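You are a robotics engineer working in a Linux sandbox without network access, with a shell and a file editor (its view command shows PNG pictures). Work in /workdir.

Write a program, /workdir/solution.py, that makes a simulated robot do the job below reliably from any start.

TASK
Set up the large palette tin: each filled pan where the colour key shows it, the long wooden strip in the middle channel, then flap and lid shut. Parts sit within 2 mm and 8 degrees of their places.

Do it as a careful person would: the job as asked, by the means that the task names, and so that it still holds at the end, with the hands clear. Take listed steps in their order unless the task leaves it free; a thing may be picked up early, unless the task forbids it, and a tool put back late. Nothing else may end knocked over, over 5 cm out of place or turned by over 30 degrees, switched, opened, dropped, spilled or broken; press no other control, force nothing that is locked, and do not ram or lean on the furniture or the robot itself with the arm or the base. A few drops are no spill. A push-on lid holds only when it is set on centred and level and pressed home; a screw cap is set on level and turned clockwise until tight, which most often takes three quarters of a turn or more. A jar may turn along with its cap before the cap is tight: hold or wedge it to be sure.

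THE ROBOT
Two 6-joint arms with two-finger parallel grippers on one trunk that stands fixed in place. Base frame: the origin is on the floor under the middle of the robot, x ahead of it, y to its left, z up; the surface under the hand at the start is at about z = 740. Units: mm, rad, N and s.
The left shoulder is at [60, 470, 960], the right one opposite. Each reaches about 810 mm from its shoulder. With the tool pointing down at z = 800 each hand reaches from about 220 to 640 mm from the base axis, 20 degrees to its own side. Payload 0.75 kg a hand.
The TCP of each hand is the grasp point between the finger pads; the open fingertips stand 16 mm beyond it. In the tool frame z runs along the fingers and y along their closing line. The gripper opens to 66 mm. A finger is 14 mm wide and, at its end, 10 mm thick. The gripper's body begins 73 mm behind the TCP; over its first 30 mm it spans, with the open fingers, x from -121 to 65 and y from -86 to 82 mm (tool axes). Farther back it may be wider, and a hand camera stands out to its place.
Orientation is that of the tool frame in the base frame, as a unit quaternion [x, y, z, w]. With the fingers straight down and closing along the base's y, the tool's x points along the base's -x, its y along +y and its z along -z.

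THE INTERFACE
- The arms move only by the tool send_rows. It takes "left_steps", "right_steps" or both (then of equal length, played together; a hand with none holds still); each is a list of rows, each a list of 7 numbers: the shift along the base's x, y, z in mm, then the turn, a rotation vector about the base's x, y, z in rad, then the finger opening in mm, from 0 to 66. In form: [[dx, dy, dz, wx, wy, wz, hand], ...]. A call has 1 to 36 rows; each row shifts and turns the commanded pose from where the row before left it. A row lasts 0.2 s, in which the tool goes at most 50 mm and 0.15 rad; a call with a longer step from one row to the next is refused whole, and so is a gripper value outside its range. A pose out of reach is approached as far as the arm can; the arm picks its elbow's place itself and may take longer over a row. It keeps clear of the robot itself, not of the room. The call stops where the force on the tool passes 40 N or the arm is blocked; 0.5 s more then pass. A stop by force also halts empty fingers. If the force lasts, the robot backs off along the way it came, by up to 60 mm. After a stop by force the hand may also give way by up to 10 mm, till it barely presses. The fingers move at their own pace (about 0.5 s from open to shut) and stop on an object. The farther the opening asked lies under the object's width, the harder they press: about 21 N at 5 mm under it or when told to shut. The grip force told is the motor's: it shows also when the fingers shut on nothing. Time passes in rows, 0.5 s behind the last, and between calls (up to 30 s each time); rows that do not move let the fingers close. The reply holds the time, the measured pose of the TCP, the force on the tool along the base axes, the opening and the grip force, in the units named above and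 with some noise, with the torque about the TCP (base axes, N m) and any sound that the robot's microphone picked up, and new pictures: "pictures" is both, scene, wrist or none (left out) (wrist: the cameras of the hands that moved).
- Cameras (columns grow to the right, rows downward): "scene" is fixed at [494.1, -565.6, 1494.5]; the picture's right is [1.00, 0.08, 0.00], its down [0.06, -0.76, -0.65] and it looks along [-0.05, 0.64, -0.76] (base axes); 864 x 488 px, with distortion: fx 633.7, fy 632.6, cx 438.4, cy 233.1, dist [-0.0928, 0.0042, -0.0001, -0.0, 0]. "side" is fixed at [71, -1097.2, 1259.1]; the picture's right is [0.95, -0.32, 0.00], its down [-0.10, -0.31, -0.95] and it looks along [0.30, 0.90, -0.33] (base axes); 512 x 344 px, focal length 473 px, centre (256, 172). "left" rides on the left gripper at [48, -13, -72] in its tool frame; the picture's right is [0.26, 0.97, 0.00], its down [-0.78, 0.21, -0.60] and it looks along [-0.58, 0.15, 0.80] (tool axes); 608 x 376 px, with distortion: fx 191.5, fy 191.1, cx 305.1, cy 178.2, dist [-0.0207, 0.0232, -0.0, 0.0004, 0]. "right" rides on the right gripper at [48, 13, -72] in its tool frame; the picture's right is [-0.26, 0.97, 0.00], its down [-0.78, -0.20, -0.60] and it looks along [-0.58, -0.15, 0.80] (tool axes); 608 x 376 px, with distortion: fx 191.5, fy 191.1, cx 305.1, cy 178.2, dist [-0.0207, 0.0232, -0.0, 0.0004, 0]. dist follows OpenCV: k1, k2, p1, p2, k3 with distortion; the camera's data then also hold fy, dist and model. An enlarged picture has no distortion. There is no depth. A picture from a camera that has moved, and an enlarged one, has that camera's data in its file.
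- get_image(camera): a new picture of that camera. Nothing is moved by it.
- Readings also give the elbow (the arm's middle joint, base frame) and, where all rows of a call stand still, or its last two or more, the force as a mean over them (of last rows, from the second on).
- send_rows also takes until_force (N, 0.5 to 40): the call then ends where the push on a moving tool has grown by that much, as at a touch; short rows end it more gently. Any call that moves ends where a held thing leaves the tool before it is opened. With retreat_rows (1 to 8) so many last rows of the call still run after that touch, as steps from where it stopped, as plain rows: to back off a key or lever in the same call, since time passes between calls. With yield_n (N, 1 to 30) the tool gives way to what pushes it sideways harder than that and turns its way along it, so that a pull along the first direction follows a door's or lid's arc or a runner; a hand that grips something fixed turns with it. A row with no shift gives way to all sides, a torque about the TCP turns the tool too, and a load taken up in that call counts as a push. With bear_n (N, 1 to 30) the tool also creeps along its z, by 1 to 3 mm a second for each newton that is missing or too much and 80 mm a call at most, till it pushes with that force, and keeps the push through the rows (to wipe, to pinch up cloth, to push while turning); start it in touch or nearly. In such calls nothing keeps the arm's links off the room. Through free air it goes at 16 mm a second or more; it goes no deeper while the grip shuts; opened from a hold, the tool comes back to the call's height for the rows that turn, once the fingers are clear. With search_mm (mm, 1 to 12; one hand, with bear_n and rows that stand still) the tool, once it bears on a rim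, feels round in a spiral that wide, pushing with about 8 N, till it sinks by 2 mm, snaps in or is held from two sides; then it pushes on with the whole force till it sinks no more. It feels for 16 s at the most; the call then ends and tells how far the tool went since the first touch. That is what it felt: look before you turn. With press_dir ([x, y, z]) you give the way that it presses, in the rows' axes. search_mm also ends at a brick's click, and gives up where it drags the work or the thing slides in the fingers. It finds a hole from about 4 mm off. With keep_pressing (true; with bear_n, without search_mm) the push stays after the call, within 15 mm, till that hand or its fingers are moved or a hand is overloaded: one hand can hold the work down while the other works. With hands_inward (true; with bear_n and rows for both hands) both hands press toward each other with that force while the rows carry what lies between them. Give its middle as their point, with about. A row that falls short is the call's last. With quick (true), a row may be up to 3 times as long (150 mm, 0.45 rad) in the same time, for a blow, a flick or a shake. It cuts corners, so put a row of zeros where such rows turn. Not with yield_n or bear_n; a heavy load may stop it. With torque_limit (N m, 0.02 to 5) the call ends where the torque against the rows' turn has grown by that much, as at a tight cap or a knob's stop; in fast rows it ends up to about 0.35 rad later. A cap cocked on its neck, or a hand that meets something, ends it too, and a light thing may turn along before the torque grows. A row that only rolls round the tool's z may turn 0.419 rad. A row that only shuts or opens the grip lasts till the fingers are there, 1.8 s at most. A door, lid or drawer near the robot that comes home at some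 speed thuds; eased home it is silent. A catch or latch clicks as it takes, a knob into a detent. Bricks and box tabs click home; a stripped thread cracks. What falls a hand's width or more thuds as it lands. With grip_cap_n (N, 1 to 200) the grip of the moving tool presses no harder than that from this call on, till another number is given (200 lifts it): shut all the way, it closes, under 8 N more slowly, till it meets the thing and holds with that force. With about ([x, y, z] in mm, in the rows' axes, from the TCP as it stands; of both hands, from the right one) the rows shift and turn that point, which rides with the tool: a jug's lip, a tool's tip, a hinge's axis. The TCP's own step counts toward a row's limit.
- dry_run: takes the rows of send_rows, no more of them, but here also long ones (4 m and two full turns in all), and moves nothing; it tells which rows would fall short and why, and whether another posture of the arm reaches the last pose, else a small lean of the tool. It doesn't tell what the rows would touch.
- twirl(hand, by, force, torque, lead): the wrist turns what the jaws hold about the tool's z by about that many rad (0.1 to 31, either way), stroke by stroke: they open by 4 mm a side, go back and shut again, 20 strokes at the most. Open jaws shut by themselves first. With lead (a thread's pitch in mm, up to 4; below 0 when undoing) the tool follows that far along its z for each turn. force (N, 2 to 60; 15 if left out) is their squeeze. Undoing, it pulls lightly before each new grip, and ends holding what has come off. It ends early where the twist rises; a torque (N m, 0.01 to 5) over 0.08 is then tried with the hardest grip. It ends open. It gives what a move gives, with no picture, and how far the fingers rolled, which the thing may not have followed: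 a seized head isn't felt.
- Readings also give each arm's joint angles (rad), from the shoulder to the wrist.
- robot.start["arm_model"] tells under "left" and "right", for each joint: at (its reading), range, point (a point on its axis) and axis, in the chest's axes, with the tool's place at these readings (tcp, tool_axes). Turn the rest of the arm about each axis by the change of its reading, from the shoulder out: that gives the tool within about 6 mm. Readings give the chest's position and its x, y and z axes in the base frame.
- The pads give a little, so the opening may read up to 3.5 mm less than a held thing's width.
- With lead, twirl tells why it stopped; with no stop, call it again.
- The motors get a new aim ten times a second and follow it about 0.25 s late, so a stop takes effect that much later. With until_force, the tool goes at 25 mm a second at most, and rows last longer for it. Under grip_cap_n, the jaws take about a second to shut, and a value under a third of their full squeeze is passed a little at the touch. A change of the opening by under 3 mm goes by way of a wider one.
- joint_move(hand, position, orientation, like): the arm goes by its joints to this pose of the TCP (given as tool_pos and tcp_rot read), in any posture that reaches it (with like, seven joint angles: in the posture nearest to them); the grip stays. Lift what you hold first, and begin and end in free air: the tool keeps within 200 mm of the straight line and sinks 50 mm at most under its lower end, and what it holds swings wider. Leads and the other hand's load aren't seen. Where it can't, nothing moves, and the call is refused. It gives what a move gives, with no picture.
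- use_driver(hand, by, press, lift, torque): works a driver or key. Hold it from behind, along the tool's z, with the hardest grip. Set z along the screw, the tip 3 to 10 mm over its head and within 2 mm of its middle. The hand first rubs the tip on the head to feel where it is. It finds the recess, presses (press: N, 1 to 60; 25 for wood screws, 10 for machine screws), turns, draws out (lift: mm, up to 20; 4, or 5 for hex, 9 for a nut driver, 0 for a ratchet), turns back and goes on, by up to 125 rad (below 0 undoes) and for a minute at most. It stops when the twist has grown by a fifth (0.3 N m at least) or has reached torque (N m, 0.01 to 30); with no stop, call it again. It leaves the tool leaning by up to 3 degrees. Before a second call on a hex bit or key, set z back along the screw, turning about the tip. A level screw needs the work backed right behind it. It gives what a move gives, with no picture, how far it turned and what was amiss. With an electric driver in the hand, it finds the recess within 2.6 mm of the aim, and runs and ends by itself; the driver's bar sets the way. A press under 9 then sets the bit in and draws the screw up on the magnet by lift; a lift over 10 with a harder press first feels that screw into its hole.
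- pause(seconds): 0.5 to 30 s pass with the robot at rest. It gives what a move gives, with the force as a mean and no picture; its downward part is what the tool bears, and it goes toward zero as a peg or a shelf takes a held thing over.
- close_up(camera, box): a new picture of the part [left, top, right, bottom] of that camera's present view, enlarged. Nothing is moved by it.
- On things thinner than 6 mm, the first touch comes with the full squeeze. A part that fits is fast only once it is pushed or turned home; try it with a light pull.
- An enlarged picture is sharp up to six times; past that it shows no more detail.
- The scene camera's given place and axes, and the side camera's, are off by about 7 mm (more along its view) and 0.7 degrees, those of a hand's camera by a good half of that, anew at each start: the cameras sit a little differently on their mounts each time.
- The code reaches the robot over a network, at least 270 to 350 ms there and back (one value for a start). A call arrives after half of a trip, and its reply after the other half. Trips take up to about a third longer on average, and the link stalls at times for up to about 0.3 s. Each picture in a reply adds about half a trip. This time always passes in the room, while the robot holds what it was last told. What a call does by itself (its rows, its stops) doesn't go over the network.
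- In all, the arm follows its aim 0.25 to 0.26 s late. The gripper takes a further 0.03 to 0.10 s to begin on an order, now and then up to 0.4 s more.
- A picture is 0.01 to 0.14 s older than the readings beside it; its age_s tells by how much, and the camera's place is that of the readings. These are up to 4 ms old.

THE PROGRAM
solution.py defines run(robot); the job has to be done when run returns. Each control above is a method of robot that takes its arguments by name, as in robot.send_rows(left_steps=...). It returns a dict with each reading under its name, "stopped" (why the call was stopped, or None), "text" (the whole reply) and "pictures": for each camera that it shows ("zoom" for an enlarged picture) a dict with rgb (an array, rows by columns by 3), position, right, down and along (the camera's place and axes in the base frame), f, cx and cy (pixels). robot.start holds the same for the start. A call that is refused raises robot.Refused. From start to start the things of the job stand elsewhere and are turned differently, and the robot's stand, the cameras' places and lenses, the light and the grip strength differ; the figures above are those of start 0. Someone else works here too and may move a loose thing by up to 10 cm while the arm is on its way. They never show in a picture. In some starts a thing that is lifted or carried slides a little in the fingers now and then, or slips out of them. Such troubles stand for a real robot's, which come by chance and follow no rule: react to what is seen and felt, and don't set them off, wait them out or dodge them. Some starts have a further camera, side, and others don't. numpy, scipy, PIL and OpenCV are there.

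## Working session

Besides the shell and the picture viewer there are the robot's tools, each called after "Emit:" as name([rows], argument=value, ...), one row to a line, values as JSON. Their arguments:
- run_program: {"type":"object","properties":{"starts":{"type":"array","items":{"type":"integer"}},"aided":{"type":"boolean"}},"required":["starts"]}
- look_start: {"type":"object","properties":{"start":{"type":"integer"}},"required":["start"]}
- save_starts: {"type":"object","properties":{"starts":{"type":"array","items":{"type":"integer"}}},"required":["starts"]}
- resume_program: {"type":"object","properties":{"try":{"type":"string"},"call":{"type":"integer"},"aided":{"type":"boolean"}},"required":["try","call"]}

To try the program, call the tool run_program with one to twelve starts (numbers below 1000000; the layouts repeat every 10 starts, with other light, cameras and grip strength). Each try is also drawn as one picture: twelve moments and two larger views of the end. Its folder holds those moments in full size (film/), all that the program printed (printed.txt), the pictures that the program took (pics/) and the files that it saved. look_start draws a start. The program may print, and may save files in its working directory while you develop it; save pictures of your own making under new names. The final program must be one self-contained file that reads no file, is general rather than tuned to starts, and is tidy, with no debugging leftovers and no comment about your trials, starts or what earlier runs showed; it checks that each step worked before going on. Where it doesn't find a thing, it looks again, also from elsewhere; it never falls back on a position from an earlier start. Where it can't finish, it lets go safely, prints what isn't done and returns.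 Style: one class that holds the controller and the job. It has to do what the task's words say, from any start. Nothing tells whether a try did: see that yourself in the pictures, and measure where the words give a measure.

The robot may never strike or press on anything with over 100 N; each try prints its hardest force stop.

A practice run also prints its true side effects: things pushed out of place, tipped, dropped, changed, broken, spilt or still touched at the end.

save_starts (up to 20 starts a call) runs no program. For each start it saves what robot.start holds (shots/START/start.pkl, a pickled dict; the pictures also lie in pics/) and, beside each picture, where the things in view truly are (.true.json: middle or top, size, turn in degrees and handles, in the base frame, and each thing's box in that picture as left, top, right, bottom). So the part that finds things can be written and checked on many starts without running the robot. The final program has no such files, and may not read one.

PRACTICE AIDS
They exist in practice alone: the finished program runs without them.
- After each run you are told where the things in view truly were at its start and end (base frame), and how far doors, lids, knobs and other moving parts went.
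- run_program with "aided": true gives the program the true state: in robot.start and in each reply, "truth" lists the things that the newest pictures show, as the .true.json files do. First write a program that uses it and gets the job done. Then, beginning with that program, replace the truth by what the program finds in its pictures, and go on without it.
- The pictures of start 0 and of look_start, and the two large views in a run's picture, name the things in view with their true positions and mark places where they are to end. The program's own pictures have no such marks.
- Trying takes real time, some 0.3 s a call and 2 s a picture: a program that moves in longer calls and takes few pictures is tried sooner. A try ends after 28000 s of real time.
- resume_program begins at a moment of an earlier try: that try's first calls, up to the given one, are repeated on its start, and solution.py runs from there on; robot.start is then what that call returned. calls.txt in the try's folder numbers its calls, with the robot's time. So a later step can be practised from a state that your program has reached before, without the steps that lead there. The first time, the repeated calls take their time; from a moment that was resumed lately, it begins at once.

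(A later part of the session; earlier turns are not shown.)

```bash
cd /workdir && ls && wc -l src/* && cat build.sh && cat src/p1_geom.py src/p2_edges.py
```

```text
__pycache__
an1.py
an2.py
an3.py
an4.py
base.py
build.sh
data
dev1.py
e.py
exp
fit0.py
kin.py
mont.py
my
off.py
ov.py
pics
runs
sc.py
shots
solution.py
src
src_v1
src_v2
src_v3
start0
t1.py
t10.py
t11.py
t12.py
t13.py
t14.py
t15.py
t16.py
t17.py
t18.py
t19.py
t2.py
t20.py
t21.py
t22.py
t23.py
t24.py
t25.py
t26.py
t27.py
t28.py
t29.py
t3.py
t30.py
t31.py
t32.py
t33.py
t34.py
t35.py
t36.py
t37.py
t4.py
t5.py
t6.py
t7.py
t8.py
t9.py
tt.py
   154 src/p1_geom.py
   175 src/p2_edges.py
   404 src/p3_models.py
   271 src/p4_motion.py
   330 src/p5_seeing.py
   142 src/p6_plan.py
   167 src/p7_handling.py
   170 src/p8_leaves.py
   126 src/p9_job.py
  1939 total
#!/bin/bash
# ./build.sh            -> final solution.py ;  ./build.sh exp/x.py -> dev build with that experiment
cd /workdir
if [ -z "$1" ]; then cat src/p[1-9]_*.py > solution.py; else cat src/p[1-9]_*.py exp/dev.py "$@" > solution.py; fi
python3 -m py_compile solution.py && wc -l solution.py
from collections import Counter
from functools import cache
from itertools import islice, product
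from types import SimpleNamespace

import cv2
import numpy as np
from scipy.optimize import linear_sum_assignment
from scipy.spatial.transform import Rotation

HANDS = ("left", "right")
UP = np.array([0.0, 0.0, 1.0])

# Arm: elbow seen from the shoulder at zero angles, forearm, wrist to TCP (mm).
UPPER_ARM, FOREARM, HAND = (59.55, 300.0), 300.0, 199.8
JOINT_MIN = np.array([-3.0, -1.75, 0.55, -2.9, 0.25, -2.95])
JOINT_MAX = np.array([3.0, 1.15, 2.9, 2.9, 2.1, 2.95])
# The joints' sag under gravity, half their dead bands, and the run-up that frees them from sticking (rad).
JOINT_SAG = np.array([0, -24, -9, 0, -1, 0]) * 1e-3
JOINT_BAND = np.array([5.5, 15.5, 5, 2.5, 2, 4]) * 1e-3
RUN_UP = np.array([12, 22, 18, 20, 24, 20]) * 1e-3
# Doubt in an arm's joint zeros (rad) and in its camera's place (mm) and turn (rad) before calibration.
ARM_DOUBT = np.array([0.04, 0.008, 0.012, 0.05, 0.05, 0.05, 5, 5, 8, 0.008, 0.008, 0.008])
OPEN = 66.0

# The room: table height, the corner (x, z) of the robot's deck, and the standing colour key, which leans back.
TABLE, DECK = 740.0, (186.0, 850.0)
NEAREST_CARD, CARD_LEAN = 600.0, 0.55
# The TCP's heights for hovering over a part and for crossing the table.
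HOVER, CROSSING = TABLE + 46, TABLE + 72
# The usual and the least height of the gripper's body over the table.
BODY_HEIGHT, LOW_BODY = 42.0, 20.0
# How far down a part's sides the pads reach when it is to go into the tin, and when it is just moved.
SHALLOW, DEEP = 5.3, 7.5
# How far past a part's top the fingertips are sent, so that the arm's give presses on it with a few newtons.
PRESS = 4.0


def rot(vector):
    """Rotation matrix of a rotation vector."""
    return cv2.Rodrigues(np.asarray(vector, float))[0]


def rotvec(matrix):
    """Rotation vector of a rotation matrix."""
    m = matrix[:3, :3]
    v = 0.5 * np.array([m[2, 1] - m[1, 2], m[0, 2] - m[2, 0], m[1, 0] - m[0, 1]])
    sine, cosine = np.linalg.norm(v), 0.5 * (np.trace(m) - 1)
    if cosine < -0.99:
        return cv2.Rodrigues(np.ascontiguousarray(m))[0].ravel()
    return v if sine < 1e-9 else v * np.arctan2(sine, cosine) / sine


def ry(a):
    c, s = np.cos(a), np.sin(a)
    return np.array([[c, 0, s], [0, 1, 0], [-s, 0, c]])


def rz(a):
    c, s = np.cos(a), np.sin(a)
    return np.array([[c, -s, 0], [s, c, 0], [0, 0, 1]])


def pose(rotation=np.eye(3), position=(0, 0, 0)):
    t = np.eye(4)
    t[:3, :3], t[:3, 3] = rotation, position
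    return t


def flat_pose(x, y, z, yaw):
    return pose(rz(yaw), (x, y, z))


def yaw_of(t):
    return np.arctan2(t[1, 0] - t[0, 1], t[0, 0] + t[1, 1])


def inverse(t):
    return pose(t[:3, :3].T, -t[:3, :3].T @ t[:3, 3])


def apply(t, points):
    return np.asarray(points, float) @ t[:3, :3].T + t[:3, 3]


def shifted(t, shift):
    return pose(t[:3, :3], t[:3, 3] + shift)


def nudged(t, step):
    """The pose shifted by step[:3] and turned about its own origin by step[3:]."""
    return pose(rot(step[3:]) @ t[:3, :3], t[:3, 3] + step[:3])


def difference(a, b):
    """The step that nudges pose b to pose a."""
    return np.r_[a[:3, 3] - b[:3, 3], rotvec(a[:3, :3] @ b[:3, :3].T)]


def unit(v):
    return np.asarray(v, float) / np.linalg.norm(v)


def wrap(angle, period=2 * np.pi):
    return (angle + period / 2) % period - period / 2


def arm_frames(shoulder, q):
    """The TCP's pose, and a point on each joint's axis and its direction."""
    waist = rz(q[0])
    upper = waist @ ry(q[1])
    elbow = shoulder + upper @ (UPPER_ARM[0], 0, UPPER_ARM[1])
    fore = upper @ ry(q[2])
    wrist = elbow + fore[:, 2] * FOREARM
    rolled = fore @ rz(q[3])
    tool = rolled @ ry(q[4]) @ rz(q[5])
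    points = np.array([shoulder, shoulder, elbow, wrist, wrist, wrist])
    axes = np.array([UP, waist[:, 1], waist[:, 1], fore[:, 2], rolled[:, 1], tool[:, 2]])
    return pose(tool, wrist + tool[:, 2] * HAND), points, axes


def forward(shoulder, q):
    return arm_frames(shoulder, q)[0]


def joints_for(shoulder, t):
    """Joint angles (elbow up, wrist unflipped) for a TCP pose; the arm is stretched if it is too far."""
    w = t[:3, 3] - t[:3, 2] * HAND - shoulder
    upper, bend = np.hypot(*UPPER_ARM), np.arctan2(*UPPER_ARM)
    span = np.linalg.norm(w)
    elbow = np.arccos(np.clip((span ** 2 - upper ** 2 - FOREARM ** 2) / (2 * upper * FOREARM), -1, 1))
    q0 = np.arctan2(w[1], w[0])
    q1 = (np.arctan2(np.hypot(w[0], w[1]), w[2]) - bend
          - np.arctan2(FOREARM * np.sin(elbow), upper + FOREARM * np.cos(elbow)))
    m = (rz(q0) @ ry(q1 + elbow + bend)).T @ t[:3, :3]
    return np.array([q0, q1, elbow + bend, np.arctan2(m[1, 2], m[0, 2]),
                     np.arccos(np.clip(m[2, 2], -1, 1)), np.arctan2(m[2, 1], -m[2, 0])])


def in_range(q):
    return bool(np.all(q >= JOINT_MIN) and np.all(q <= JOINT_MAX))


def awkwardness(q):
    """How near an arm is to being stretched, or its wrist to its limits."""
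    return 3 * max(0, 1.0 - q[2]) + max(0, abs(q[5]) - 2.5) + max(0, 0.6 - q[4])


def tool_axes(heading, lean):
    """Tool pointing down with its camera facing the heading, the fingertips leaning that way too."""
    return rz(heading) @ ry(np.pi - lean)


PARKED = {"left": pose(tool_axes(0, 0), (310, 350, 990)), "right": pose(tool_axes(0, 0), (310, -350, 990))}


def make_view(picture, camera):
    """An enlarged (distortion-free) picture from a camera at this pose, prepared for measuring."""
    rgb = np.asarray(picture["rgb"], np.float32)
    soft = cv2.GaussianBlur(rgb, (0, 0), 0.7)
    return SimpleNamespace(rgb=rgb, pale=soft.min(axis=2), warm=np.maximum(soft[..., 0] - soft[..., 2] + 25, 0),
                           lit=np.minimum(soft.max(axis=2), 120), free=np.ones(rgb.shape[:2], np.uint8),
                           camera=camera, f=picture["f"], centre=np.array([picture["cx"], picture["cy"]]) - 0.5)


def in_camera(view, points):
    return (points - view.camera[:3, 3]) @ view.camera[:3, :3]


def project(view, points):
    """The pixels at which points show; far outside the picture for those that aren't in front of the camera."""
    p = in_camera(view, points)
    return np.where(p[..., 2:] > 20, view.f * p[..., :2] / np.maximum(p[..., 2:], 20) + view.centre, -1e4)


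def sample(image, pixels, nearest=False):
    """Values of an image at pixels (rows x columns x 2); zero outside it."""
    return cv2.remap(image, pixels.astype(np.float32), None, cv2.INTER_NEAREST if nearest else cv2.INTER_LINEAR)


def in_sight(view, points):
    """Which points show in the part of the picture that may be measured."""
    pixels = project(view, points)
    if not pixels.size:
        return np.zeros(0, bool)
    return sample(view.free, pixels.reshape(-1, *pixels.shape[-2:]), nearest=True).reshape(pixels.shape[:-1]) > 0


def outline(half_x, half_y, radius, z, step, x=0.0):
    """Edges round a level rounded rectangle that is brighter inside.

    An edge is four vectors: a point, its tangent, the way to the brighter side and the side it shows from.
    """
    rows = []
    for side in range(4):
        a, b = (half_x, half_y) if side % 2 == 0 else (half_y, half_x)
        count = max(1, round(2 * (b - radius) / step))
        part = [(a, s * (b - radius), 0.0) for s in (np.arange(count) * 2 + 1) / count - 1]
        count = round(radius * np.pi / 2 / step)
        part += [(a - radius + radius * np.cos(t), b - radius + radius * np.sin(t), t)
                 for t in (np.arange(count) + 0.5) * np.pi / 2 / max(count, 1)]
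        for u, v, t in part:
            outward = rz(side * np.pi / 2 + t)
            rows.append([rz(side * np.pi / 2) @ (u, v, z) + (x, 0, 0), outward[:, 1], -outward[:, 0], UP])
    return np.array(rows)


def segment(start, end, bright, step, face=UP):
    """Edges along a straight line."""
    start, end = np.asarray(start, float), np.asarray(end, float)
    count = max(1, round(np.linalg.norm(end - start) / step))
    rows = np.empty((count, 4, 3))
    rows[:, 0] = start + np.outer((np.arange(count) + 0.5) / count, end - start)
    rows[:, 1], rows[:, 2], rows[:, 3] = unit(end - start), bright, face
    return rows


def flipped(edges):
    """The same edges, brighter on the other side."""
    return edges * np.array([1, 1, -1, 1])[:, None]


def faced(edges, sign):
    """The same edges, showing only from their brighter (1) or darker (-1) side."""
    return np.concatenate([edges[:, :3], sign * edges[:, 2:3]], axis=1)


def showing(edges, eye, boxes=()):
    """The edges that face the eye and aren't behind a box."""
    edges = edges[np.sum((eye - edges[:, 0]) * edges[:, 3], axis=1) > 0]
    return edges[~hidden(edges[:, 0], eye, boxes)]


def placed(t, edges):
    out = edges @ t[:3, :3].T
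    out[:, 0] += t[:3, 3]
    return out


def hidden(points, eye, boxes):
    """Which points lie behind one of the boxes (pose, low corner, high corner), seen from the eye."""
    out = np.zeros(len(points), bool)
    for t, low, high in boxes:
        back = inverse(t)
        start = apply(back, eye)
        ray = apply(back, points) - start
        ray[np.abs(ray) < 1e-9] = 1e-9
        a, b = (low - start) / ray, (high - start) / ray
        enter, leave = np.minimum(a, b).max(axis=1), np.maximum(a, b).min(axis=1)
        out |= (enter < leave) & (enter < 0.999) & (leave > 0)
    return out


def edge_slopes(view, edges, reach, channel):
    """Which edges are in view, their pixels and normals, and the picture's slope at each pixel across them."""
    points = edges[:, 0]
    pixels = project(view, points)
    along = project(view, points + 0.1 * edges[:, 1]) - pixels
    along /= np.linalg.norm(along, axis=1, keepdims=True) + 1e-9
    normal = along[:, ::-1] * (1, -1)
    normal *= np.sign(np.sum(normal * (project(view, points + 0.1 * edges[:, 2]) - pixels), axis=1, keepdims=True))
    line = pixels[:, None] + normal[:, None] * np.arange(-reach - 2, reach + 3)[:, None]
    values = sum(sample(getattr(view, channel), line + k * along[:, None]) for k in (-2, 0, 2)) / 3
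    slopes = (values[:, 2:] - values[:, :-2]) / (values[:, 2:] + values[:, :-2] + 40)
    return sample(view.free, line, nearest=True).all(axis=1), pixels, normal, slopes


def match_edges(view, edges, reach, channel):
    """The picture's edge nearest to each model edge: pixel, normal and slope (zero where there is none)."""
    usable, pixels, normal, slopes = edge_slopes(view, edges, reach, channel)
    middle, offsets = slopes[:, 1:-1], np.arange(-reach, reach + 1)
    peaks = (middle >= slopes[:, :-2]) & (middle > slopes[:, 2:]) & (middle > 0.012)
    merit = np.where(peaks, np.sqrt(np.abs(middle)), 0) * np.exp(-0.5 * (offsets / (0.8 * reach)) ** 2)
    best, row = merit.argmax(axis=1), np.arange(len(edges))
    before, peak, after = slopes[row, best], slopes[row, best + 1], slopes[row, best + 2]
    shift = offsets[best] + 0.5 * (before - after) / np.minimum(before - 2 * peak + after, -1e-6)
    found = usable & (merit[row, best] > 0)
    return usable, pixels + normal * np.where(found, shift, 0)[:, None], normal, np.where(found, peak, 0)


def fit_pose(views, edges_from, guess, spread, reaches, channel="pale"):
    """Refine an object's pose on its edges in these views.

    edges_from(eye) gives the edges that show from an eye in the object's frame. spread is the doubt in the
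    guess (mm and rad, object's axes); reaches are the search widths of the passes (mm). The fit tells the
    count and the share of the edges that were met, and a score that also weighs how clear they are.
    """
    t, prior = guess, np.diag(1 / np.asarray(spread, float) ** 2)
    for reach_mm in reaches:
        seen, terms = 0, []
        for view in views:
            edges = edges_from(apply(inverse(t), view.camera[:3, 3]))
            edges = edges[in_sight(view, apply(t, edges[:, 0]))]
            if len(edges) > 2:
                depth = np.median(in_camera(view, apply(t, edges[:, 0]))[:, 2])
                reach = int(np.clip(round(reach_mm * view.f / depth), 2, 40))
                usable, pixels, normal, slope = match_edges(view, placed(t, edges), reach, channel)
                seen, keep = seen + usable.sum(), slope > 0
                terms.append((view, edges[keep, 0], pixels[keep], normal[keep], slope[keep], reach))
        for _ in range(4):
            offset = np.r_[(t[:3, 3] - guess[:3, 3]) @ guess[:3, :3], rotvec(guess[:3, :3].T @ t[:3, :3])]
            information, pull, count, score = prior.copy(), -prior @ offset, 0, 0.0
            for view, points, pixels, normal, slope, reach in terms:
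                p = in_camera(view, apply(t, points))
                miss = np.sum((pixels - view.centre - view.f * p[:, :2] / p[:, 2:]) * normal, axis=1)
                across = np.c_[normal, -np.sum(normal * p[:, :2], axis=1) / p[:, 2]] * view.f / p[:, 2:]
                across = across @ view.camera[:3, :3].T @ t[:3, :3]
                jacobian = np.c_[across, np.cross(points, across)]
                w = np.minimum(slope / 0.08, 1) / (1 + (miss / (0.3 * reach)) ** 2) ** 2 / max(0.3 * reach, 1) ** 2
                information += jacobian.T @ (jacobian * w[:, None])
                pull += jacobian.T @ (w * miss)
                met = np.abs(miss) < np.maximum(max(1.2, 0.25 * reach), 0.35 * view.f / p[:, 2])
                count, score = count + met.sum(), score + np.sqrt(slope[met]).sum()
            step = np.linalg.solve(information, pull)
            t = t @ pose(rot(step[3:]), step[:3])
    return SimpleNamespace(pose=t, count=count, share=count / max(seen, 1), score=score,
                           information=information - prior)


def best_fit(fits):
    return max(fits, key=lambda fit: fit.score)


def fit_noise(fit, view, wobble):
    """The covariance of a fitted pose in its own axes, with the camera's pose wobbling by so much."""
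    t = inverse(view.camera) @ fit.pose
    turn = t[:3, :3].T
    lever = np.block([[turn, turn @ np.cross(np.eye(3), t[:3, 3]).T], [np.zeros((3, 3)), turn]]) * wobble
    return np.linalg.inv(fit.information / 4 + np.diag([1e-3] * 3 + [10] * 3)) + lever @ lever.T
```

```bash
cd /workdir && cat src/p3_models.py src/p4_motion.py
```

```text
# The tin's frame: origin on the table under its middle, x toward the open lid, z up (mm).
FLOOR, RIM, PITCH, ROW = 2.3, 16.0, 21.53, 25.0
SLOTS = [flat_pose(x, k * PITCH, FLOOR, 0) for x in (-ROW, ROW) for k in range(3, -4, -1)]
SEATS = {**dict(enumerate(SLOTS)), "strip": flat_pose(0, 0, FLOOR, 0)}
SWATCHES = np.array([(x, k * 19.88, 8.2) for x in (89.25, 131.4) for k in range(3, -4, -1)])
# Half sizes of the loose parts. Their frames lie in the middle of their undersides, x across the tin.
PAN, STRIP, PART_HEIGHT = (15.0, 9.5), (7.5, 74.0), 10.0
# Hinged leaves as they lie open: hinge (x, z), the side they lie on, and the corners of their boxes.
LEAVES = {
    "flap": SimpleNamespace(hinge=(-49.0, 17.0), side=-1, low=(-145, -78.6, 16.2), high=(-49, 78.6, 17.3)),
    "lid": SimpleNamespace(hinge=(52.4, 16.0), side=1, low=(52.7, -83, 7.3), high=(157.6, 83, 16)),
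}
# The angle at which a leaf stands by itself.
UPRIGHT = np.radians(96)
# The middle between the fingers' ends, in the tool frame: of the pads, which touch, and of the tips, which show.
FINGERTIP, FINGER_POINT = np.array([0.3, 0.0, 15.4]), np.array([2.7, 0.0, 17.5])
PAD_HALF_WIDTH, PAD_THICKNESS = 7.0, 10.3
# A finger's sections: from and to how far behind its end, half its width and its thickness there.
FINGER_SECTIONS = ((0, 18, PAD_HALF_WIDTH, PAD_THICKNESS), (18, 36, 14, 16), (36, 60, 22, 26))


def swing(name, angle):
    """The motion, in the tin's frame, of a leaf that is raised by an angle from lying open."""
    leaf = LEAVES[name]
    hinge = pose(position=(leaf.hinge[0], 0, leaf.hinge[1]))
    return hinge @ pose(ry(-leaf.side * angle)) @ inverse(hinge)


def part_box(t, half):
    return t, np.array([-half[0], -half[1], 0]), np.array([*half, PART_HEIGHT])


def moved(t, boxes):
    return [(t @ box, low, high) for box, low, high in boxes]


def corners(box):
    t, low, high = box
    return apply(t, list(product(*zip(low, high))))


def distance_to(box, points):
    """How near the nearest of these points is to a box, along the box's axes."""
    t, low, high = box
    local = (points - t[:3, 3]) @ t[:3, :3]
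    return np.maximum(low - local, local - high).max(axis=1).min(initial=np.inf)


def separation(these, those):
    """How far the nearest of these boxes is from those, along the best parting axis; below zero they overlap."""
    def stacked(boxes):
        t, low, high = (np.array(column, float) for column in zip(*boxes))
        axes = t[:, :3, :3].transpose(0, 2, 1)
        return t[:, :3, 3] + np.einsum("ni,nij->nj", (low + high) / 2, axes), axes, (high - low) / 2

    (a, a_axes, a_half), (b, b_axes, b_half) = stacked(these), stacked(those)
    rough = (np.abs(a[:, None] - b) - np.einsum("ni,nij->nj", a_half, np.abs(a_axes))[:, None]
             - np.einsum("ni,nij->nj", b_half, np.abs(b_axes))).max(axis=2)
    i, j = np.nonzero(rough <= max(rough.min(), 12))
    crossed = np.cross(a_axes[i, :, None], b_axes[j, None]).reshape(-1, 9, 3)
    ways = np.concatenate([a_axes[i], b_axes[j], crossed / (np.linalg.norm(crossed, axis=2, keepdims=True) + 1e-6)], 1)
    spans = np.concatenate([a_axes[i] * a_half[i, :, None], b_axes[j] * b_half[j, :, None]], axis=1)
    gaps = np.abs(np.einsum("nki,ni->nk", ways, a[i] - b[j])) - np.abs(ways @ spans.transpose(0, 2, 1)).sum(axis=2)
    return gaps.max(axis=1).min()


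def tin_model(step=3.0):
    """The tin's edges by part: outer rim, inner details, and the two leaves as they lie open."""
    def ends(edges):
        return edges[np.abs(edges[:, 2, 1]) > 0.6]

    rim = [faced(ends(outline(51.85, 83, 8, 16, step)), 1), faced(ends(outline(51.95, 83.1, 8, 15.75, step)), -1)]
    inner = np.concatenate([faced(flipped(outline(50.3, 81.4, 6.1, 14.85, step)), -1),
                            faced(flipped(outline(49.9, 81.05, 6.1, 15.05, step)), 1)])
    inside = [inner[inner[:, 2, 0] > -0.6]]
    flap = outline(48, 78.6, 8.8, 17.1, step, -97)
    flap = [flap[flap[:, 0, 0] < -58]]
    flap += [segment((-48.9, a, 17.1), (-48.9, b, 17.1), (-1, 0, 0), step) for a, b in ((-69, -60), (-30, 30), (60, 69))]
    lid = np.concatenate([faced(outline(52.5, 83.1, 8.4, 15.9, step, 105.15), 1),
                          faced(outline(52.65, 83.3, 8.4, 15, step, 105.15), -1)])
    lid = [lid[lid[:, 0, 0] > 55]]
    for s in (-1, 1):
        for y in (np.arange(6) - 2.5) * 23.88:
            inside.append(segment((52.33 + s * 1.12, y - 4, 16.1), (52.33 + s * 1.12, y + 4, 16.1), (s, 0, 0), step))
            inside.append(segment((52, y + s * 6.18, 16.1), (52.6, y + s * 6.18, 16.1), (0, s, 0), step))
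        for x, y, z in SWATCHES:
            lid.append(segment((x + s * 12.5, y - 7, z), (x + s * 12.5, y + 7, z), (s, 0, 0), 2 * step))
            lid.append(segment((x - 10, y + s * 8.76, z), (x + 10, y + s * 8.76, z), (0, s, 0), 2 * step))
        for x, y, _ in (slot[:3, 3] for slot in SLOTS):
            rib, rail, channel = y + s * 9.61, x + s * 15.07, np.sign(x) * 7.6
            inside.append(segment((x - 13, rib, 2.45), (x + 13, rib, 2.45), (0, -s, 0), step, (0, -s, 0)))
            inside.append(segment((rail, y - 8, 2.45), (rail, y + 8, 2.45), (-s, 0, 0), step, (-s, 0, 0)))
            if s * x > 0:
                inside.append(segment((channel, y - 8, 2.45), (channel, y + 8, 2.45), (-s, 0, 0), step, (-s, 0, 0)))
    return {name: np.concatenate(rows) for name, rows in dict(rim=rim, inside=inside, flap=flap, lid=lid).items()}


def straight(edges):
    return edges[np.abs(edges[:, 2]).max(axis=1) > 0.99]


def pan_model(step=1.0):
    """A pan's edges: the outside of its white rim, and the inside against the paint."""
    return straight(np.concatenate([
        faced(outline(14.9, 9.4, 1.5, 10, step), 1), faced(outline(15, 9.5, 1.5, 9.8, step), -1),
        faced(flipped(outline(13.75, 8.25, 1.2, 9.6, step)), -1), faced(flipped(outline(13.85, 8.35, 1.2, 10, step)), 1)]))


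def strip_model(step=2.0):
    """The outline of the strip's top, and the foot of the sides that show."""
    return straight(np.concatenate([outline(*STRIP, 0.8, 9.9, step), faced(outline(*STRIP, 0.8, 0.1, step), -1)]))


def finger_model(gap):
    """The open fingers' silhouettes as the hand's own camera sees them, in the tool frame."""
    rows = []
    for s in (-1, 1):
        def at(x, y, back):
            return FINGER_POINT + (x, s * (gap / 2 + 0.25 + y), -back)
        rows += [segment(at(5.37, 1.71, 1), at(9.74, 10.63, 22), (0, s, 0), 1.0),
                 segment(at(4.2, 0, 0), at(-4.2, 0, 0), (0, -s, 0), 0.8),
                 segment(at(-5.37, 0.04, 1), at(-9.74, 0.88, 22), (0, -s, 0), 1.0)]
    return np.concatenate(rows)


def finger_points(gap, backs):
    """Corners of each finger's cross-sections at these distances from its end, in the tool frame."""
    return np.array([[FINGER_POINT + (x * min(5.2 + 0.3 * back, 22), s * (gap / 2 + y * (1.5 + 0.43 * back)), -back)
                      for back in backs for x in (-1, 1) for y in (0, 1)] for s in (-1, 1)])


def finger_boxes(t, gap):
    """The room that the fingers take up, with the tool at this pose."""
    return [(t, FINGERTIP + (-wide, gap / 2 if s > 0 else -gap / 2 - thick, -back),
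             FINGERTIP + (wide, gap / 2 + thick if s > 0 else -gap / 2, -front))
            for front, back, wide, thick in FINGER_SECTIONS for s in (-1, 1)]


def tray(low, high, wall, floor):
    """The boxes of a tray's four walls and its floor."""
    (x, y, z), (u, v, w) = low, high
    return [(np.eye(4), np.array(a), np.array(b)) for a, b in (
        (low, (x + wall, v, w)), (low, (u, y + wall, w)), ((u - wall, y, z), high), ((x, v - wall, z), high),
        (low, (u, v, floor)))]


TIN_EDGES, PART_EDGES = tin_model(), {PAN: pan_model(), STRIP: strip_model()}
RIMS = {half: np.concatenate([outline(*half, 0.5, z, 6)[:, 0] for z in (0, PART_HEIGHT)]) for half in (PAN, STRIP)}
TIN_BODY = (np.eye(4), np.array([-52, -83, 0]), np.array([52, 83, RIM]))
*TIN_WALLS, TIN_RIBS = tray(*TIN_BODY[1:], 2, 6.5)
LID_TRAY = tray(LEAVES["lid"].low, LEAVES["lid"].high, 1.5, 8.0)
# Points on the gripper's body: the finger rail, its housing, the camera, the box opposite to it, the wrist.
BODY = np.concatenate([segment((x, y * s, z), (u, v * s, w), UP, 11)[:, 0]
                       for s in (-1, 1) for (x, y, z), (u, v, w) in (
    ((24, 0, -73), (24, 90, -73)), ((-24, 0, -73), (-24, 90, -73)), ((-29, 85, -73), (29, 85, -73)),
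    ((24, 85, -70), (24, 85, -105)), ((-24, 85, -70), (-24, 85, -105)), ((30, 55, -73), (37, 15, -73)),
    ((-30, 55, -73), (-37, 15, -73)), ((46, 24, -60), (68, 24, -77)), ((50, 0, -63), (50, 24, -63)),
    ((64, 0, -74), (64, 24, -74)), ((64, 24, -74), (45, 45, -215)), ((-111, 24, -74), (-50, 20, -108)),
    ((-106, 0, -77), (-106, 24, -77)), ((-106, 24, -77), (-127, 24, -123)), ((-125, 24, -118), (-45, 45, -215)))])


def body_clear(t, boxes, margin=0):
    """Whether the gripper's body, with the tool at this pose, keeps off those of the boxes that stand up."""
    body = apply(t, BODY)
    return all(distance_to(box, body) > max(7, margin) for box in boxes if abs(box[0][2, 2]) < 0.95)


def cover(view, points, margin):
    """Mark the outline of these points as not to be measured."""
    p = in_camera(view, points)
    pixels = view.f * p[:, :2] / np.maximum(p[:, 2:], 1) + view.centre
    hull = cv2.convexHull(np.clip(pixels, -5000, 5000).round().astype(np.int32))
    cv2.fillConvexPoly(view.free, hull, 0)
    cv2.polylines(view.free, [hull], True, 0, max(1, round(2 * margin * view.f / 100)))


def top_view(view, z, centre, half, scale):
    """The picture laid out on a level plane (scale mm a pixel; x along columns, y along rows), and its mask."""
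    steps = np.arange(-half, half + scale / 2, scale)
    x, y = np.meshgrid(centre[0] + steps, centre[1] + steps)
    points = np.dstack([x, y, np.full_like(x, z)])
    shrink = scale * view.f / np.linalg.norm(view.camera[:3, 3] - (*centre[:2], z))
    image = cv2.GaussianBlur(view.rgb, (0, 0), 0.4 * shrink) if shrink > 1.5 else view.rgb
    return SimpleNamespace(rgb=sample(image, project(view, points)), valid=in_sight(view, points), x=x, y=y, z=z,
                           scale=scale)


def best_places(top, layers, score, angles, count, apart):
    """The best (score, level pose) of a pattern in a top view.

    score(band) rates every place, where band(layer, x, y, half_x, half_y) is the mean of a layer over a
    rectangle in the pattern's own frame.
    """
    size = top.x.shape[0]
    middle, found = (size - 1) / 2, []
    for angle in angles:
        warp = cv2.getRotationMatrix2D((middle, middle), np.degrees(angle), 1)
        turned = [cv2.warpAffine(layer.astype(np.float32), warp, (size, size)) for layer in layers]
        means = {}

        def band(layer, x, y, half_x, half_y):
            key = (layer, 2 * round(half_x / top.scale) + 1, 2 * round(half_y / top.scale) + 1)
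            if key not in means:
                means[key] = cv2.blur(turned[layer], key[1:], borderType=cv2.BORDER_CONSTANT)
            shift = np.float32([[1, 0, -x / top.scale], [0, 1, -y / top.scale]])
            return cv2.warpAffine(means[key], shift, (size, size))

        rating = score(band)
        rows, columns = np.nonzero((rating > 0) & (rating >= cv2.dilate(rating, np.ones((9, 9)))))
        for i in np.argsort(-rating[rows, columns])[:count]:
            offset = rz(angle) @ (columns[i] - middle, rows[i] - middle, 0) * top.scale
            found.append((rating[rows[i], columns[i]], top.x.mean() + offset[0], top.y.mean() + offset[1], angle))
    kept = []
    for rating, x, y, angle in sorted(found, reverse=True):
        if len(kept) < count and all(np.hypot(x - t[0, 3], y - t[1, 3]) > apart for _, t in kept):
            kept.append((rating, flat_pose(x, y, top.z, angle)))
    return kept


def tin_places(top):
    """Likely places of the open tin: white flap, grey tray and the lid's two bands of colours."""
    pale = np.log(top.rgb.min(axis=2) + 20)
    colour = (top.rgb.max(axis=2) - top.rgb.min(axis=2)) / (top.rgb.max(axis=2) + 20)

    def score(band):
        def mean(layer, *rectangle):
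            return band(layer, *rectangle) / np.maximum(band(2, *rectangle), 0.05)
        flap, tray = (-97, 0, 42, 72), (0, 0, 46, 76)
        beside = [(-97, 90, 42, 6), (-97, -90, 42, 6), (-156, 0, 6, 72), (0, 94, 46, 6), (0, -94, 46, 6)]
        paint = mean(1, 89, 0, 9, 60) + mean(1, 131, 0, 9, 60) - 2 * mean(1, 110, 0, 4, 60)
        contrast = sum(band(2, *b) * (mean(0, *flap) - mean(0, *b) + mean(1, *b)) for b in beside) / 5
        seen = np.minimum(band(2, *flap), band(2, *tray)) > 0.3
        return seen * (contrast + band(2, 110, 0, 30, 60) * paint - 3 * mean(1, *flap) - 3 * mean(1, *tray)
                       + np.minimum(mean(0, *flap) - mean(0, *tray), 0.15))

    layers = [pale * top.valid, colour * top.valid, top.valid]
    return best_places(top, layers, score, np.radians(np.arange(0, 360, 6)), 5, 10)


def pan_places(top):
    """Likely places of pans: a white rim that stands out on all four sides."""
    pale = np.log(top.rgb.min(axis=2) + 20)

    def score(band):
        weakest, outward = np.inf, 0
        for x, y, half_x, half_y in ((1, 0, 0, 6), (-1, 0, 0, 6), (0, 1, 10, 0), (0, -1, 10, 0)):
            inner, rim, outer = (band(0, x * (14.4 + d), y * (8.9 + d), half_x, half_y) for d in (-2.5, 0, 2.5))
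            weakest = np.minimum(weakest, rim - np.minimum(inner, outer))
            outward = outward + (rim - outer) / 4
        return (band(1, 0, 0, 15, 10) > 0.97) * (np.minimum(weakest, outward) - 0.06)

    return best_places(top, [pale, top.valid], score, np.radians(np.arange(0, 180, 7.5)), 30, 12)


def strip_places(top):
    """Likely places of the strip: a bar of wood's colour, of its size, with none round it."""
    red, green, blue = np.moveaxis(top.rgb + 10, 2, 0)
    wood = (red > 1.35 * blue) & (green > 0.6 * red) & (green < 0.9 * red) & top.valid

    def score(band):
        inside = np.minimum(np.minimum(band(0, 0, 60, 5, 11), band(0, 0, -60, 5, 11)), band(0, 0, 0, 5, 70))
        beside = band(0, 20, 0, 2, 70) + band(0, -20, 0, 2, 70) + band(0, 0, 87, 5, 3) + band(0, 0, -87, 5, 3)
        return inside - beside + 0.3 * band(0, 0, 0, 9, 78) - 0.8

    return best_places(top, [wood], score, np.radians(np.arange(0, 180, 3)), 3, 20)


def paint_places(top, wanted):
    """Likely places of a pan with paint of this tint, whatever it lies on."""
    pale = top.rgb.min(axis=2)
    white = top.rgb[pale >= np.percentile(pale, 97)].mean(axis=0) + 1
    likeness = np.exp(-np.linalg.norm(tint(top.rgb, white) - wanted, axis=2) / 25) * top.valid

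    def score(band):
        around = [band(0, *side) for side in ((17, 0, 1, 7), (-17, 0, 1, 7), (0, 11.5, 12, 1), (0, -11.5, 12, 1))]
        return np.minimum(band(0, 6, 0, 6, 6), band(0, -6, 0, 6, 6)) - sum(around) / 4

    return best_places(top, [likeness], score, np.radians(np.arange(0, 180, 10)), 4, 8)


def colour_at(view, t, half_x, half_y):
    """Median colour of a flat patch round a pose, or None if it is out of sight."""
< truncated lines 285-383 >
...GERTIP)


@cache
def grips(half, final):
    """Ways to hold a part, the plainest first: to seat it in the tin, or else just to move it."""
    leans = (0, -7, 7, -14, 14, -20, 20, 26) + (() if final else (32, 38, 43))
    ways = [SimpleNamespace(hold=grip(turn, np.radians(lean), SHALLOW if final else DEEP, share * length), half=half,
                            width=2 * width, lean=lean, cost=(lean / 25) ** 2 + 6 * share ** 2)
            for turn, length, width in ((0, *half), (np.pi / 2, *half[::-1])) if 2 * width < OPEN
            for lean in leans for share in (0, 0.25, -0.25, 0.5, -0.5)]
    return sorted(ways, key=lambda way: way.cost)


def over(t):
    """The pose above this one at which the tool hovers."""
    return shifted(t, (0, 0, max(HOVER - t[2, 3], 20)))


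def on_table(t):
    """Whether a part at this pose lies flat on the table."""
    return t[2, 3] < TABLE + 2 and t[2, 2] > 0.995


def camera_pose(picture):
    """The camera's pose as the readings give it."""
    u, _, v = np.linalg.svd(np.array([picture["right"], picture["down"], picture["along"]], float).T)
    return pose(u @ v, picture["position"])


class PaletteJob:
    """Fills the palette tin and shuts it. Poses are true ones: readings corrected by the calibration."""

    def __init__(self, robot):
        self.robot = robot
        self.reading = robot.start
        chest = np.array(robot.start["chest position"], float)
        self.shoulder = {hand: chest + robot.start["arm_model"][hand]["point"][1] for hand in HANDS}
        self.aim = {hand: self.read_pose(hand) for hand in HANDS}
        self.gap = {hand: OPEN for hand in HANDS}
        # How far each joint's command leads it while it moves backward and forward.
        self.lag = {hand: np.array([JOINT_SAG - JOINT_BAND, JOINT_SAG + JOINT_BAND]) for hand in HANDS}
        self.lens = {hand: robot.start["pictures"][hand] for hand in HANDS}
        self.nominal_mount = {hand: inverse(self.aim[hand]) @ camera_pose(self.lens[hand]) for hand in HANDS}
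        # Calibration: joint offsets and camera mount of each arm, then x, y and yaw of each stand of the tin.
        self.state = np.zeros(24)
        self.doubt = np.diag(np.r_[ARM_DOUBT, ARM_DOUBT] ** 2)
        self.sightings = []
        self.card_foot = NEAREST_CARD
        self.angle = {name: 0.0 for name in LEAVES}
        self.key = {}
        self.ground = np.full(GROUND.shape, np.nan)
        self.bare = np.zeros(GROUND.shape[:2], bool)
        self.loose = []
        self.seated = {}
        self.held = {hand: None for hand in HANDS}
        self.attempts = Counter()

    # ---- Where things are -------------------------------------------------------------------------

    def read_pose(self, hand):
        return pose(Rotation.from_quat(self.reading[hand + "_tcp_rot"]).as_matrix(), self.reading[hand + "_tool_pos"])

    def motors(self, hand):
        return joints_for(self.shoulder[hand], self.read_pose(hand))

    @staticmethod
    def part(hand):
        """Where an arm's numbers lie in the calibration."""
        return np.arange(12) + 12 * HANDS.index(hand)

    def tool(self, hand, motors=None, state=None):
        state = self.state if state is None else state
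        motors = self.motors(hand) if motors is None else motors
        return forward(self.shoulder[hand], motors + state[self.part(hand)[:6]])

    def motors_for(self, hand, t):
        return joints_for(self.shoulder[hand], t) - self.state[self.part(hand)[:6]]

    def mount(self, hand, state=None):
        numbers = (self.state if state is None else state)[self.part(hand)[6:]]
        return self.nominal_mount[hand] @ pose(rot(numbers[3:]), numbers[:3])

    def camera(self, hand, motors=None, state=None):
        return self.tool(hand, motors, state) @ self.mount(hand, state)

    @property
    def stands(self):
        """In how many places the tin has been seen to stand."""
        return (len(self.state) - 24) // 3

    def tin(self, state=None, stand=-1):
        x, y, yaw = (self.state if state is None else state)[24:].reshape(-1, 3)[stand]
        return flat_pose(x, y, TABLE, yaw)

    def leaf_box(self, name, angle=None):
        """A leaf's box in the tin's frame."""
        leaf = LEAVES[name]
        return swing(name, self.angle[name] if angle is None else angle), np.array(leaf.low), np.array(leaf.high)

    def tin_boxes(self):
        """The tin's walls, its leaves and the parts seated in it, in its frame."""
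        lid = [(swing("lid", self.angle["lid"]), low, high) for _, low, high in LID_TRAY]
        seated = [part_box(SEATS[place], thing.half) for place, thing in self.seated.items()]
        return TIN_WALLS + [self.leaf_box("flap")] + lid + seated

    def obstacles(self, without=None):
        boxes = moved(self.tin(), self.tin_boxes() + [TIN_RIBS]) if self.stands else []
        return boxes + [part_box(thing.pose, thing.half) for thing in self.loose if thing is not without]

    def in_tin(self, t, margin=0):
        """Whether a pose lies over the tin's tray or its open lid."""
        x, y, _ = apply(inverse(self.tin()), t[:3, 3])
        return abs(y) < 83 + margin and -52 - margin < x < 158 + margin

    def nearest(self, point):
        """The hand that is best placed to reach a point."""
        return min(HANDS, key=lambda hand: np.linalg.norm(point - self.shoulder[hand]) + 40 * self.parked(hand))

    def parked(self, hand):
        return np.linalg.norm(self.tool(hand)[:3, 3] - PARKED[hand][:3, 3]) < 40

    def bearing(self, hand, point):
        """The heading from a hand's shoulder to a point."""
        return np.arctan2(*(point - self.shoulder[hand])[1::-1])

    # ---- What the arms can do ---------------------------------------------------------------------

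    def reachable(self, hand, t):
        return in_range(self.motors_for(hand, t))

    def room_clear(self, t, gap, lowest=BODY_HEIGHT):
        """Whether a hand at this pose keeps off the table, the robot's deck and the standing colour key."""
        body = apply(t, BODY)
        x, _, z = np.vstack([body, apply(t, finger_points(gap, (0, 60)).reshape(-1, 3))]).T
        return (body[:, 2].min() > TABLE + lowest
                and not np.any((x < DECK[0]) & (z < DECK[1]))
                and np.all(x < self.card_foot + CARD_LEAN * (z - TABLE) - 8))

    @staticmethod
    def things_clear(t, gap, boxes, margin, load=None):
        """Whether the hand, and the part that it holds, keep a margin from these boxes."""
        moving = finger_boxes(t, gap) + ([part_box(t @ load.hold, load.half)] if load else [])
        return not boxes or (separation(moving, boxes) >= margin and body_clear(t, boxes, margin))

    def line(self, hand, start, end, step=28.0):
        """Poses from start to end: the wrist goes straight, and the TCP's height changes evenly."""
        shoulder = self.shoulder[hand]
        a, b = joints_for(shoulder, start), joints_for(shoulder, end)
        wrists = [t[:3, 3] - HAND * t[:3, 2] for t in (start, end)]

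        def at(u):
            t = forward(shoulder, a + u * (b - a))
            t[:3, 3] = (1 - u) * wrists[0] + u * wrists[1] + HAND * t[:3, 2]
            t[2, 3] = (1 - u) * start[2, 3] + u * end[2, 3]
            return t

        probes = [at(u) for u in np.linspace(0, 1, 7)]
        steps = np.array([difference(q, p) for p, q in zip(probes, probes[1:])])
        count = 6 * max(np.linalg.norm(steps[:, :3], axis=1).max() / step,
                        np.linalg.norm(steps[:, 3:], axis=1).max() / 0.135)
        count = max(1, int(np.ceil(count)))
        return [at(u) for u in np.arange(1, count + 1) / count]

    def route(self, hand, end):
        """Poses that take the hand up, across and down to a pose; None if no way is found."""
        start, load, boxes = self.tool(hand), self.held[hand], self.obstacles()
        gap = max(self.gap[hand], self.reading[hand + "_finger_gap"])
        if np.abs(difference(end, start) * (1, 1, 0, 80, 80, 80)).max() < 8:
            return self.line(hand, start, end, 12) if self.reachable(hand, end) else None

        def raised(t, z):
            return shifted(t, (0, 0, max(0.0, z - t[2, 3])))

        def drawn_in(t, amount):
            toward = unit((np.array([330.0, self.shoulder[hand][1] * 0.4, t[2, 3]]) - t[:3, 3]) + 1e-6)
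            return shifted(t, amount * toward)

        for height, inward in ((0, 0), (12, 0), (6, 40), (12, 90), (45, 0), (45, 90), (90, 0), (90, 90), (140, 150)):
            a, b = raised(start, CROSSING + height), raised(end, CROSSING + height)
            stops = [a, drawn_in(a, inward), drawn_in(b, inward), b] if inward else [a, b]
            across = [t for p, q in zip(stops, stops[1:]) for t in self.line(hand, p, q, 20)]
            if all(self.reachable(hand, t) for t in across + [end]) and all(
                    self.room_clear(t, gap) and self.things_clear(t, gap, boxes, 18, load) for t in across[:-1]):
                stops = [start] + stops + [end]
                return [t for p, q in zip(stops, stops[1:]) if np.abs(difference(q, p)).max() > 1e-3
                        for t in self.line(hand, p, q, 28 if np.hypot(*(q - p)[:2, 3]) > 1 else 14)]
        return None

    # ---- Moving -----------------------------------------------------------------------------------

    def anchor(self, hand, t):
        """Set the commanded pose outright, so that later rows start from a known pose."""
        self.reading = self.robot.joint_move(hand=hand, position=t[:3, 3].tolist(),
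                                             orientation=Rotation.from_matrix(t[:3, :3]).as_quat().tolist())
        self.aim[hand] = t

    def command(self, hand, aims, gaps=(), **options):
        """Play these commanded joint angles (and gaps), a row each. Returns whether the call ran to its end."""
        rows = []
        for index, aim in enumerate(aims):
            self.gap[hand] = gaps[index] if index < len(gaps) else self.gap[hand]
            t = forward(self.shoulder[hand], aim)
            step = difference(t, self.aim[hand])
            count = int(max(np.linalg.norm(step[:3]) / 49, np.linalg.norm(step[3:]) / 0.148)) + 1
            rows += [[*(step / count), float(self.gap[hand])]] * count
            self.aim[hand] = t
        for first in range(0, len(rows), 36):
            self.reading = self.robot.send_rows(**{hand + "_steps": rows[first:first + 36]}, **options)
            if self.reading["stopped"] or "out of reach" in self.reading["text"]:
                self.aim[hand] = self.read_pose(hand)
                self.reading = self.robot.send_rows(**{hand + "_steps": [[0, 0, 12, 0, 0, 0, self.gap[hand]]] * 3})
                self.anchor(hand, self.read_pose(hand))
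                return False
        return True

    def commanded(self, hand):
        return joints_for(self.shoulder[hand], self.aim[hand])

    def follow(self, hand, path, rest=1, gaps=()):
        """Take the joints along a path, each commanded ahead by its friction and sag."""
        previous = self.motors(hand)
        lead = self.commanded(hand) - previous
        backward, ahead = self.lag[hand]
        aims, way = [], np.zeros(6)
        for q in path:
            moving = np.abs(q - previous) > 5e-4
            way = np.where(moving, q - previous, way)
            wanted = np.where(moving, np.where(q > previous, ahead, backward), lead)
            if not aims and np.abs(wanted - lead).max() > 0.012:
                aims.append(previous + lead + 0.75 * (wanted - lead))
            lead, previous = wanted, q
            aims.append(q + lead)
        done = self.command(hand, aims + aims[-1:] * rest, [self.gap[hand]] * (len(aims) - len(path)) + list(gaps))
        if done and len(path) > 2:
            lead, last = self.commanded(hand) - self.motors(hand), path[-1] - path[-3]
            for side, sign in enumerate((-1, 1)):
                clear = (sign * last > 0.008) & (np.abs(lead - self.lag[hand][side]) < 0.02)
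                self.lag[hand][side] += 0.2 * clear * (lead - self.lag[hand][side])
        return done

    def go(self, hand, end, step=28.0, rest=1):
        """Move straight to a pose."""
        return self.follow(hand, [self.motors_for(hand, t) for t in self.line(hand, self.tool(hand), end, step)], rest)

    def travel(self, hand, end):
        """Move to a pose round what is in the way."""
        other = HANDS[1 - HANDS.index(hand)]
        if not self.parked(other):
            self.park(other)
        path = self.route(hand, end)
        return path is not None and self.follow(hand, [self.motors_for(hand, t) for t in path], rest=2)

    def park(self, hand):
        path = self.route(hand, PARKED[hand])
        if path is None or not self.follow(hand, [self.motors_for(hand, t) for t in path]):
            raise RuntimeError(f"the {hand} hand found no clear way back")

    def set_gap(self, hand, gap, **options):
        self.gap[hand] = gap
        self.command(hand, [self.commanded(hand)] * 2, **options)
        return self.reading[hand + "_finger_gap"]

    def settle(self, hand, target, points, tolerance, tries=14):
        """Bring points of the tool to where the target pose has them, within (level, height) tolerances.

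        The joints stick and slip, so the same short approach from above is repeated until one ends well.
        """
        goal = self.motors_for(hand, target)
        downward = goal - self.motors_for(hand, shifted(target, (0, 0, 5)))
        run = RUN_UP * np.r_[1, 1, 1, np.where(downward[3:] < 0, -1, 1)]
        backward, ahead = self.lag[hand]
        coming, going = np.where(run > 0, ahead, backward), np.where(run > 0, backward, ahead)
        for attempt in range(tries):
            start = goal - run + going
            if not self.command(hand, [start, start] + [goal - u * run + coming for u in (0.7, 0.42, 0.18, 0, 0, 0)]):
                return False
            miss = np.atleast_2d(apply(self.tool(hand), points) - apply(target, points))
            ease = 1 + max(0, attempt - 5) / 6
            if np.all(np.c_[np.hypot(*miss.T[:2]), np.abs(miss[:, 2])] < ease * np.array(tolerance)):
                return True
            coming = coming + (goal - self.motors(hand)) / (attempt + 1.6)
        return False

    def sink(self, hand, point, depth):
        """After settle, lower a point of the tool a short way, moving as few joints as can be."""
        t, origins, axes = arm_frames(self.shoulder[hand], self.motors(hand) + self.state[self.part(hand)[:6]])
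        used = [1, 3, 4, 5]
        jacobian = np.c_[np.cross(axes, apply(t, point) - origins), 25 * axes][used].T
        change = np.zeros(6)
        change[used] = np.linalg.lstsq(jacobian, (0, 0, -depth, 0, 0, 0), rcond=None)[0]
        start, count = self.commanded(hand), max(2, round(depth / 2.5))
        return self.command(hand, [start + change * min(1, k / count) for k in range(1, count + 3)])
```

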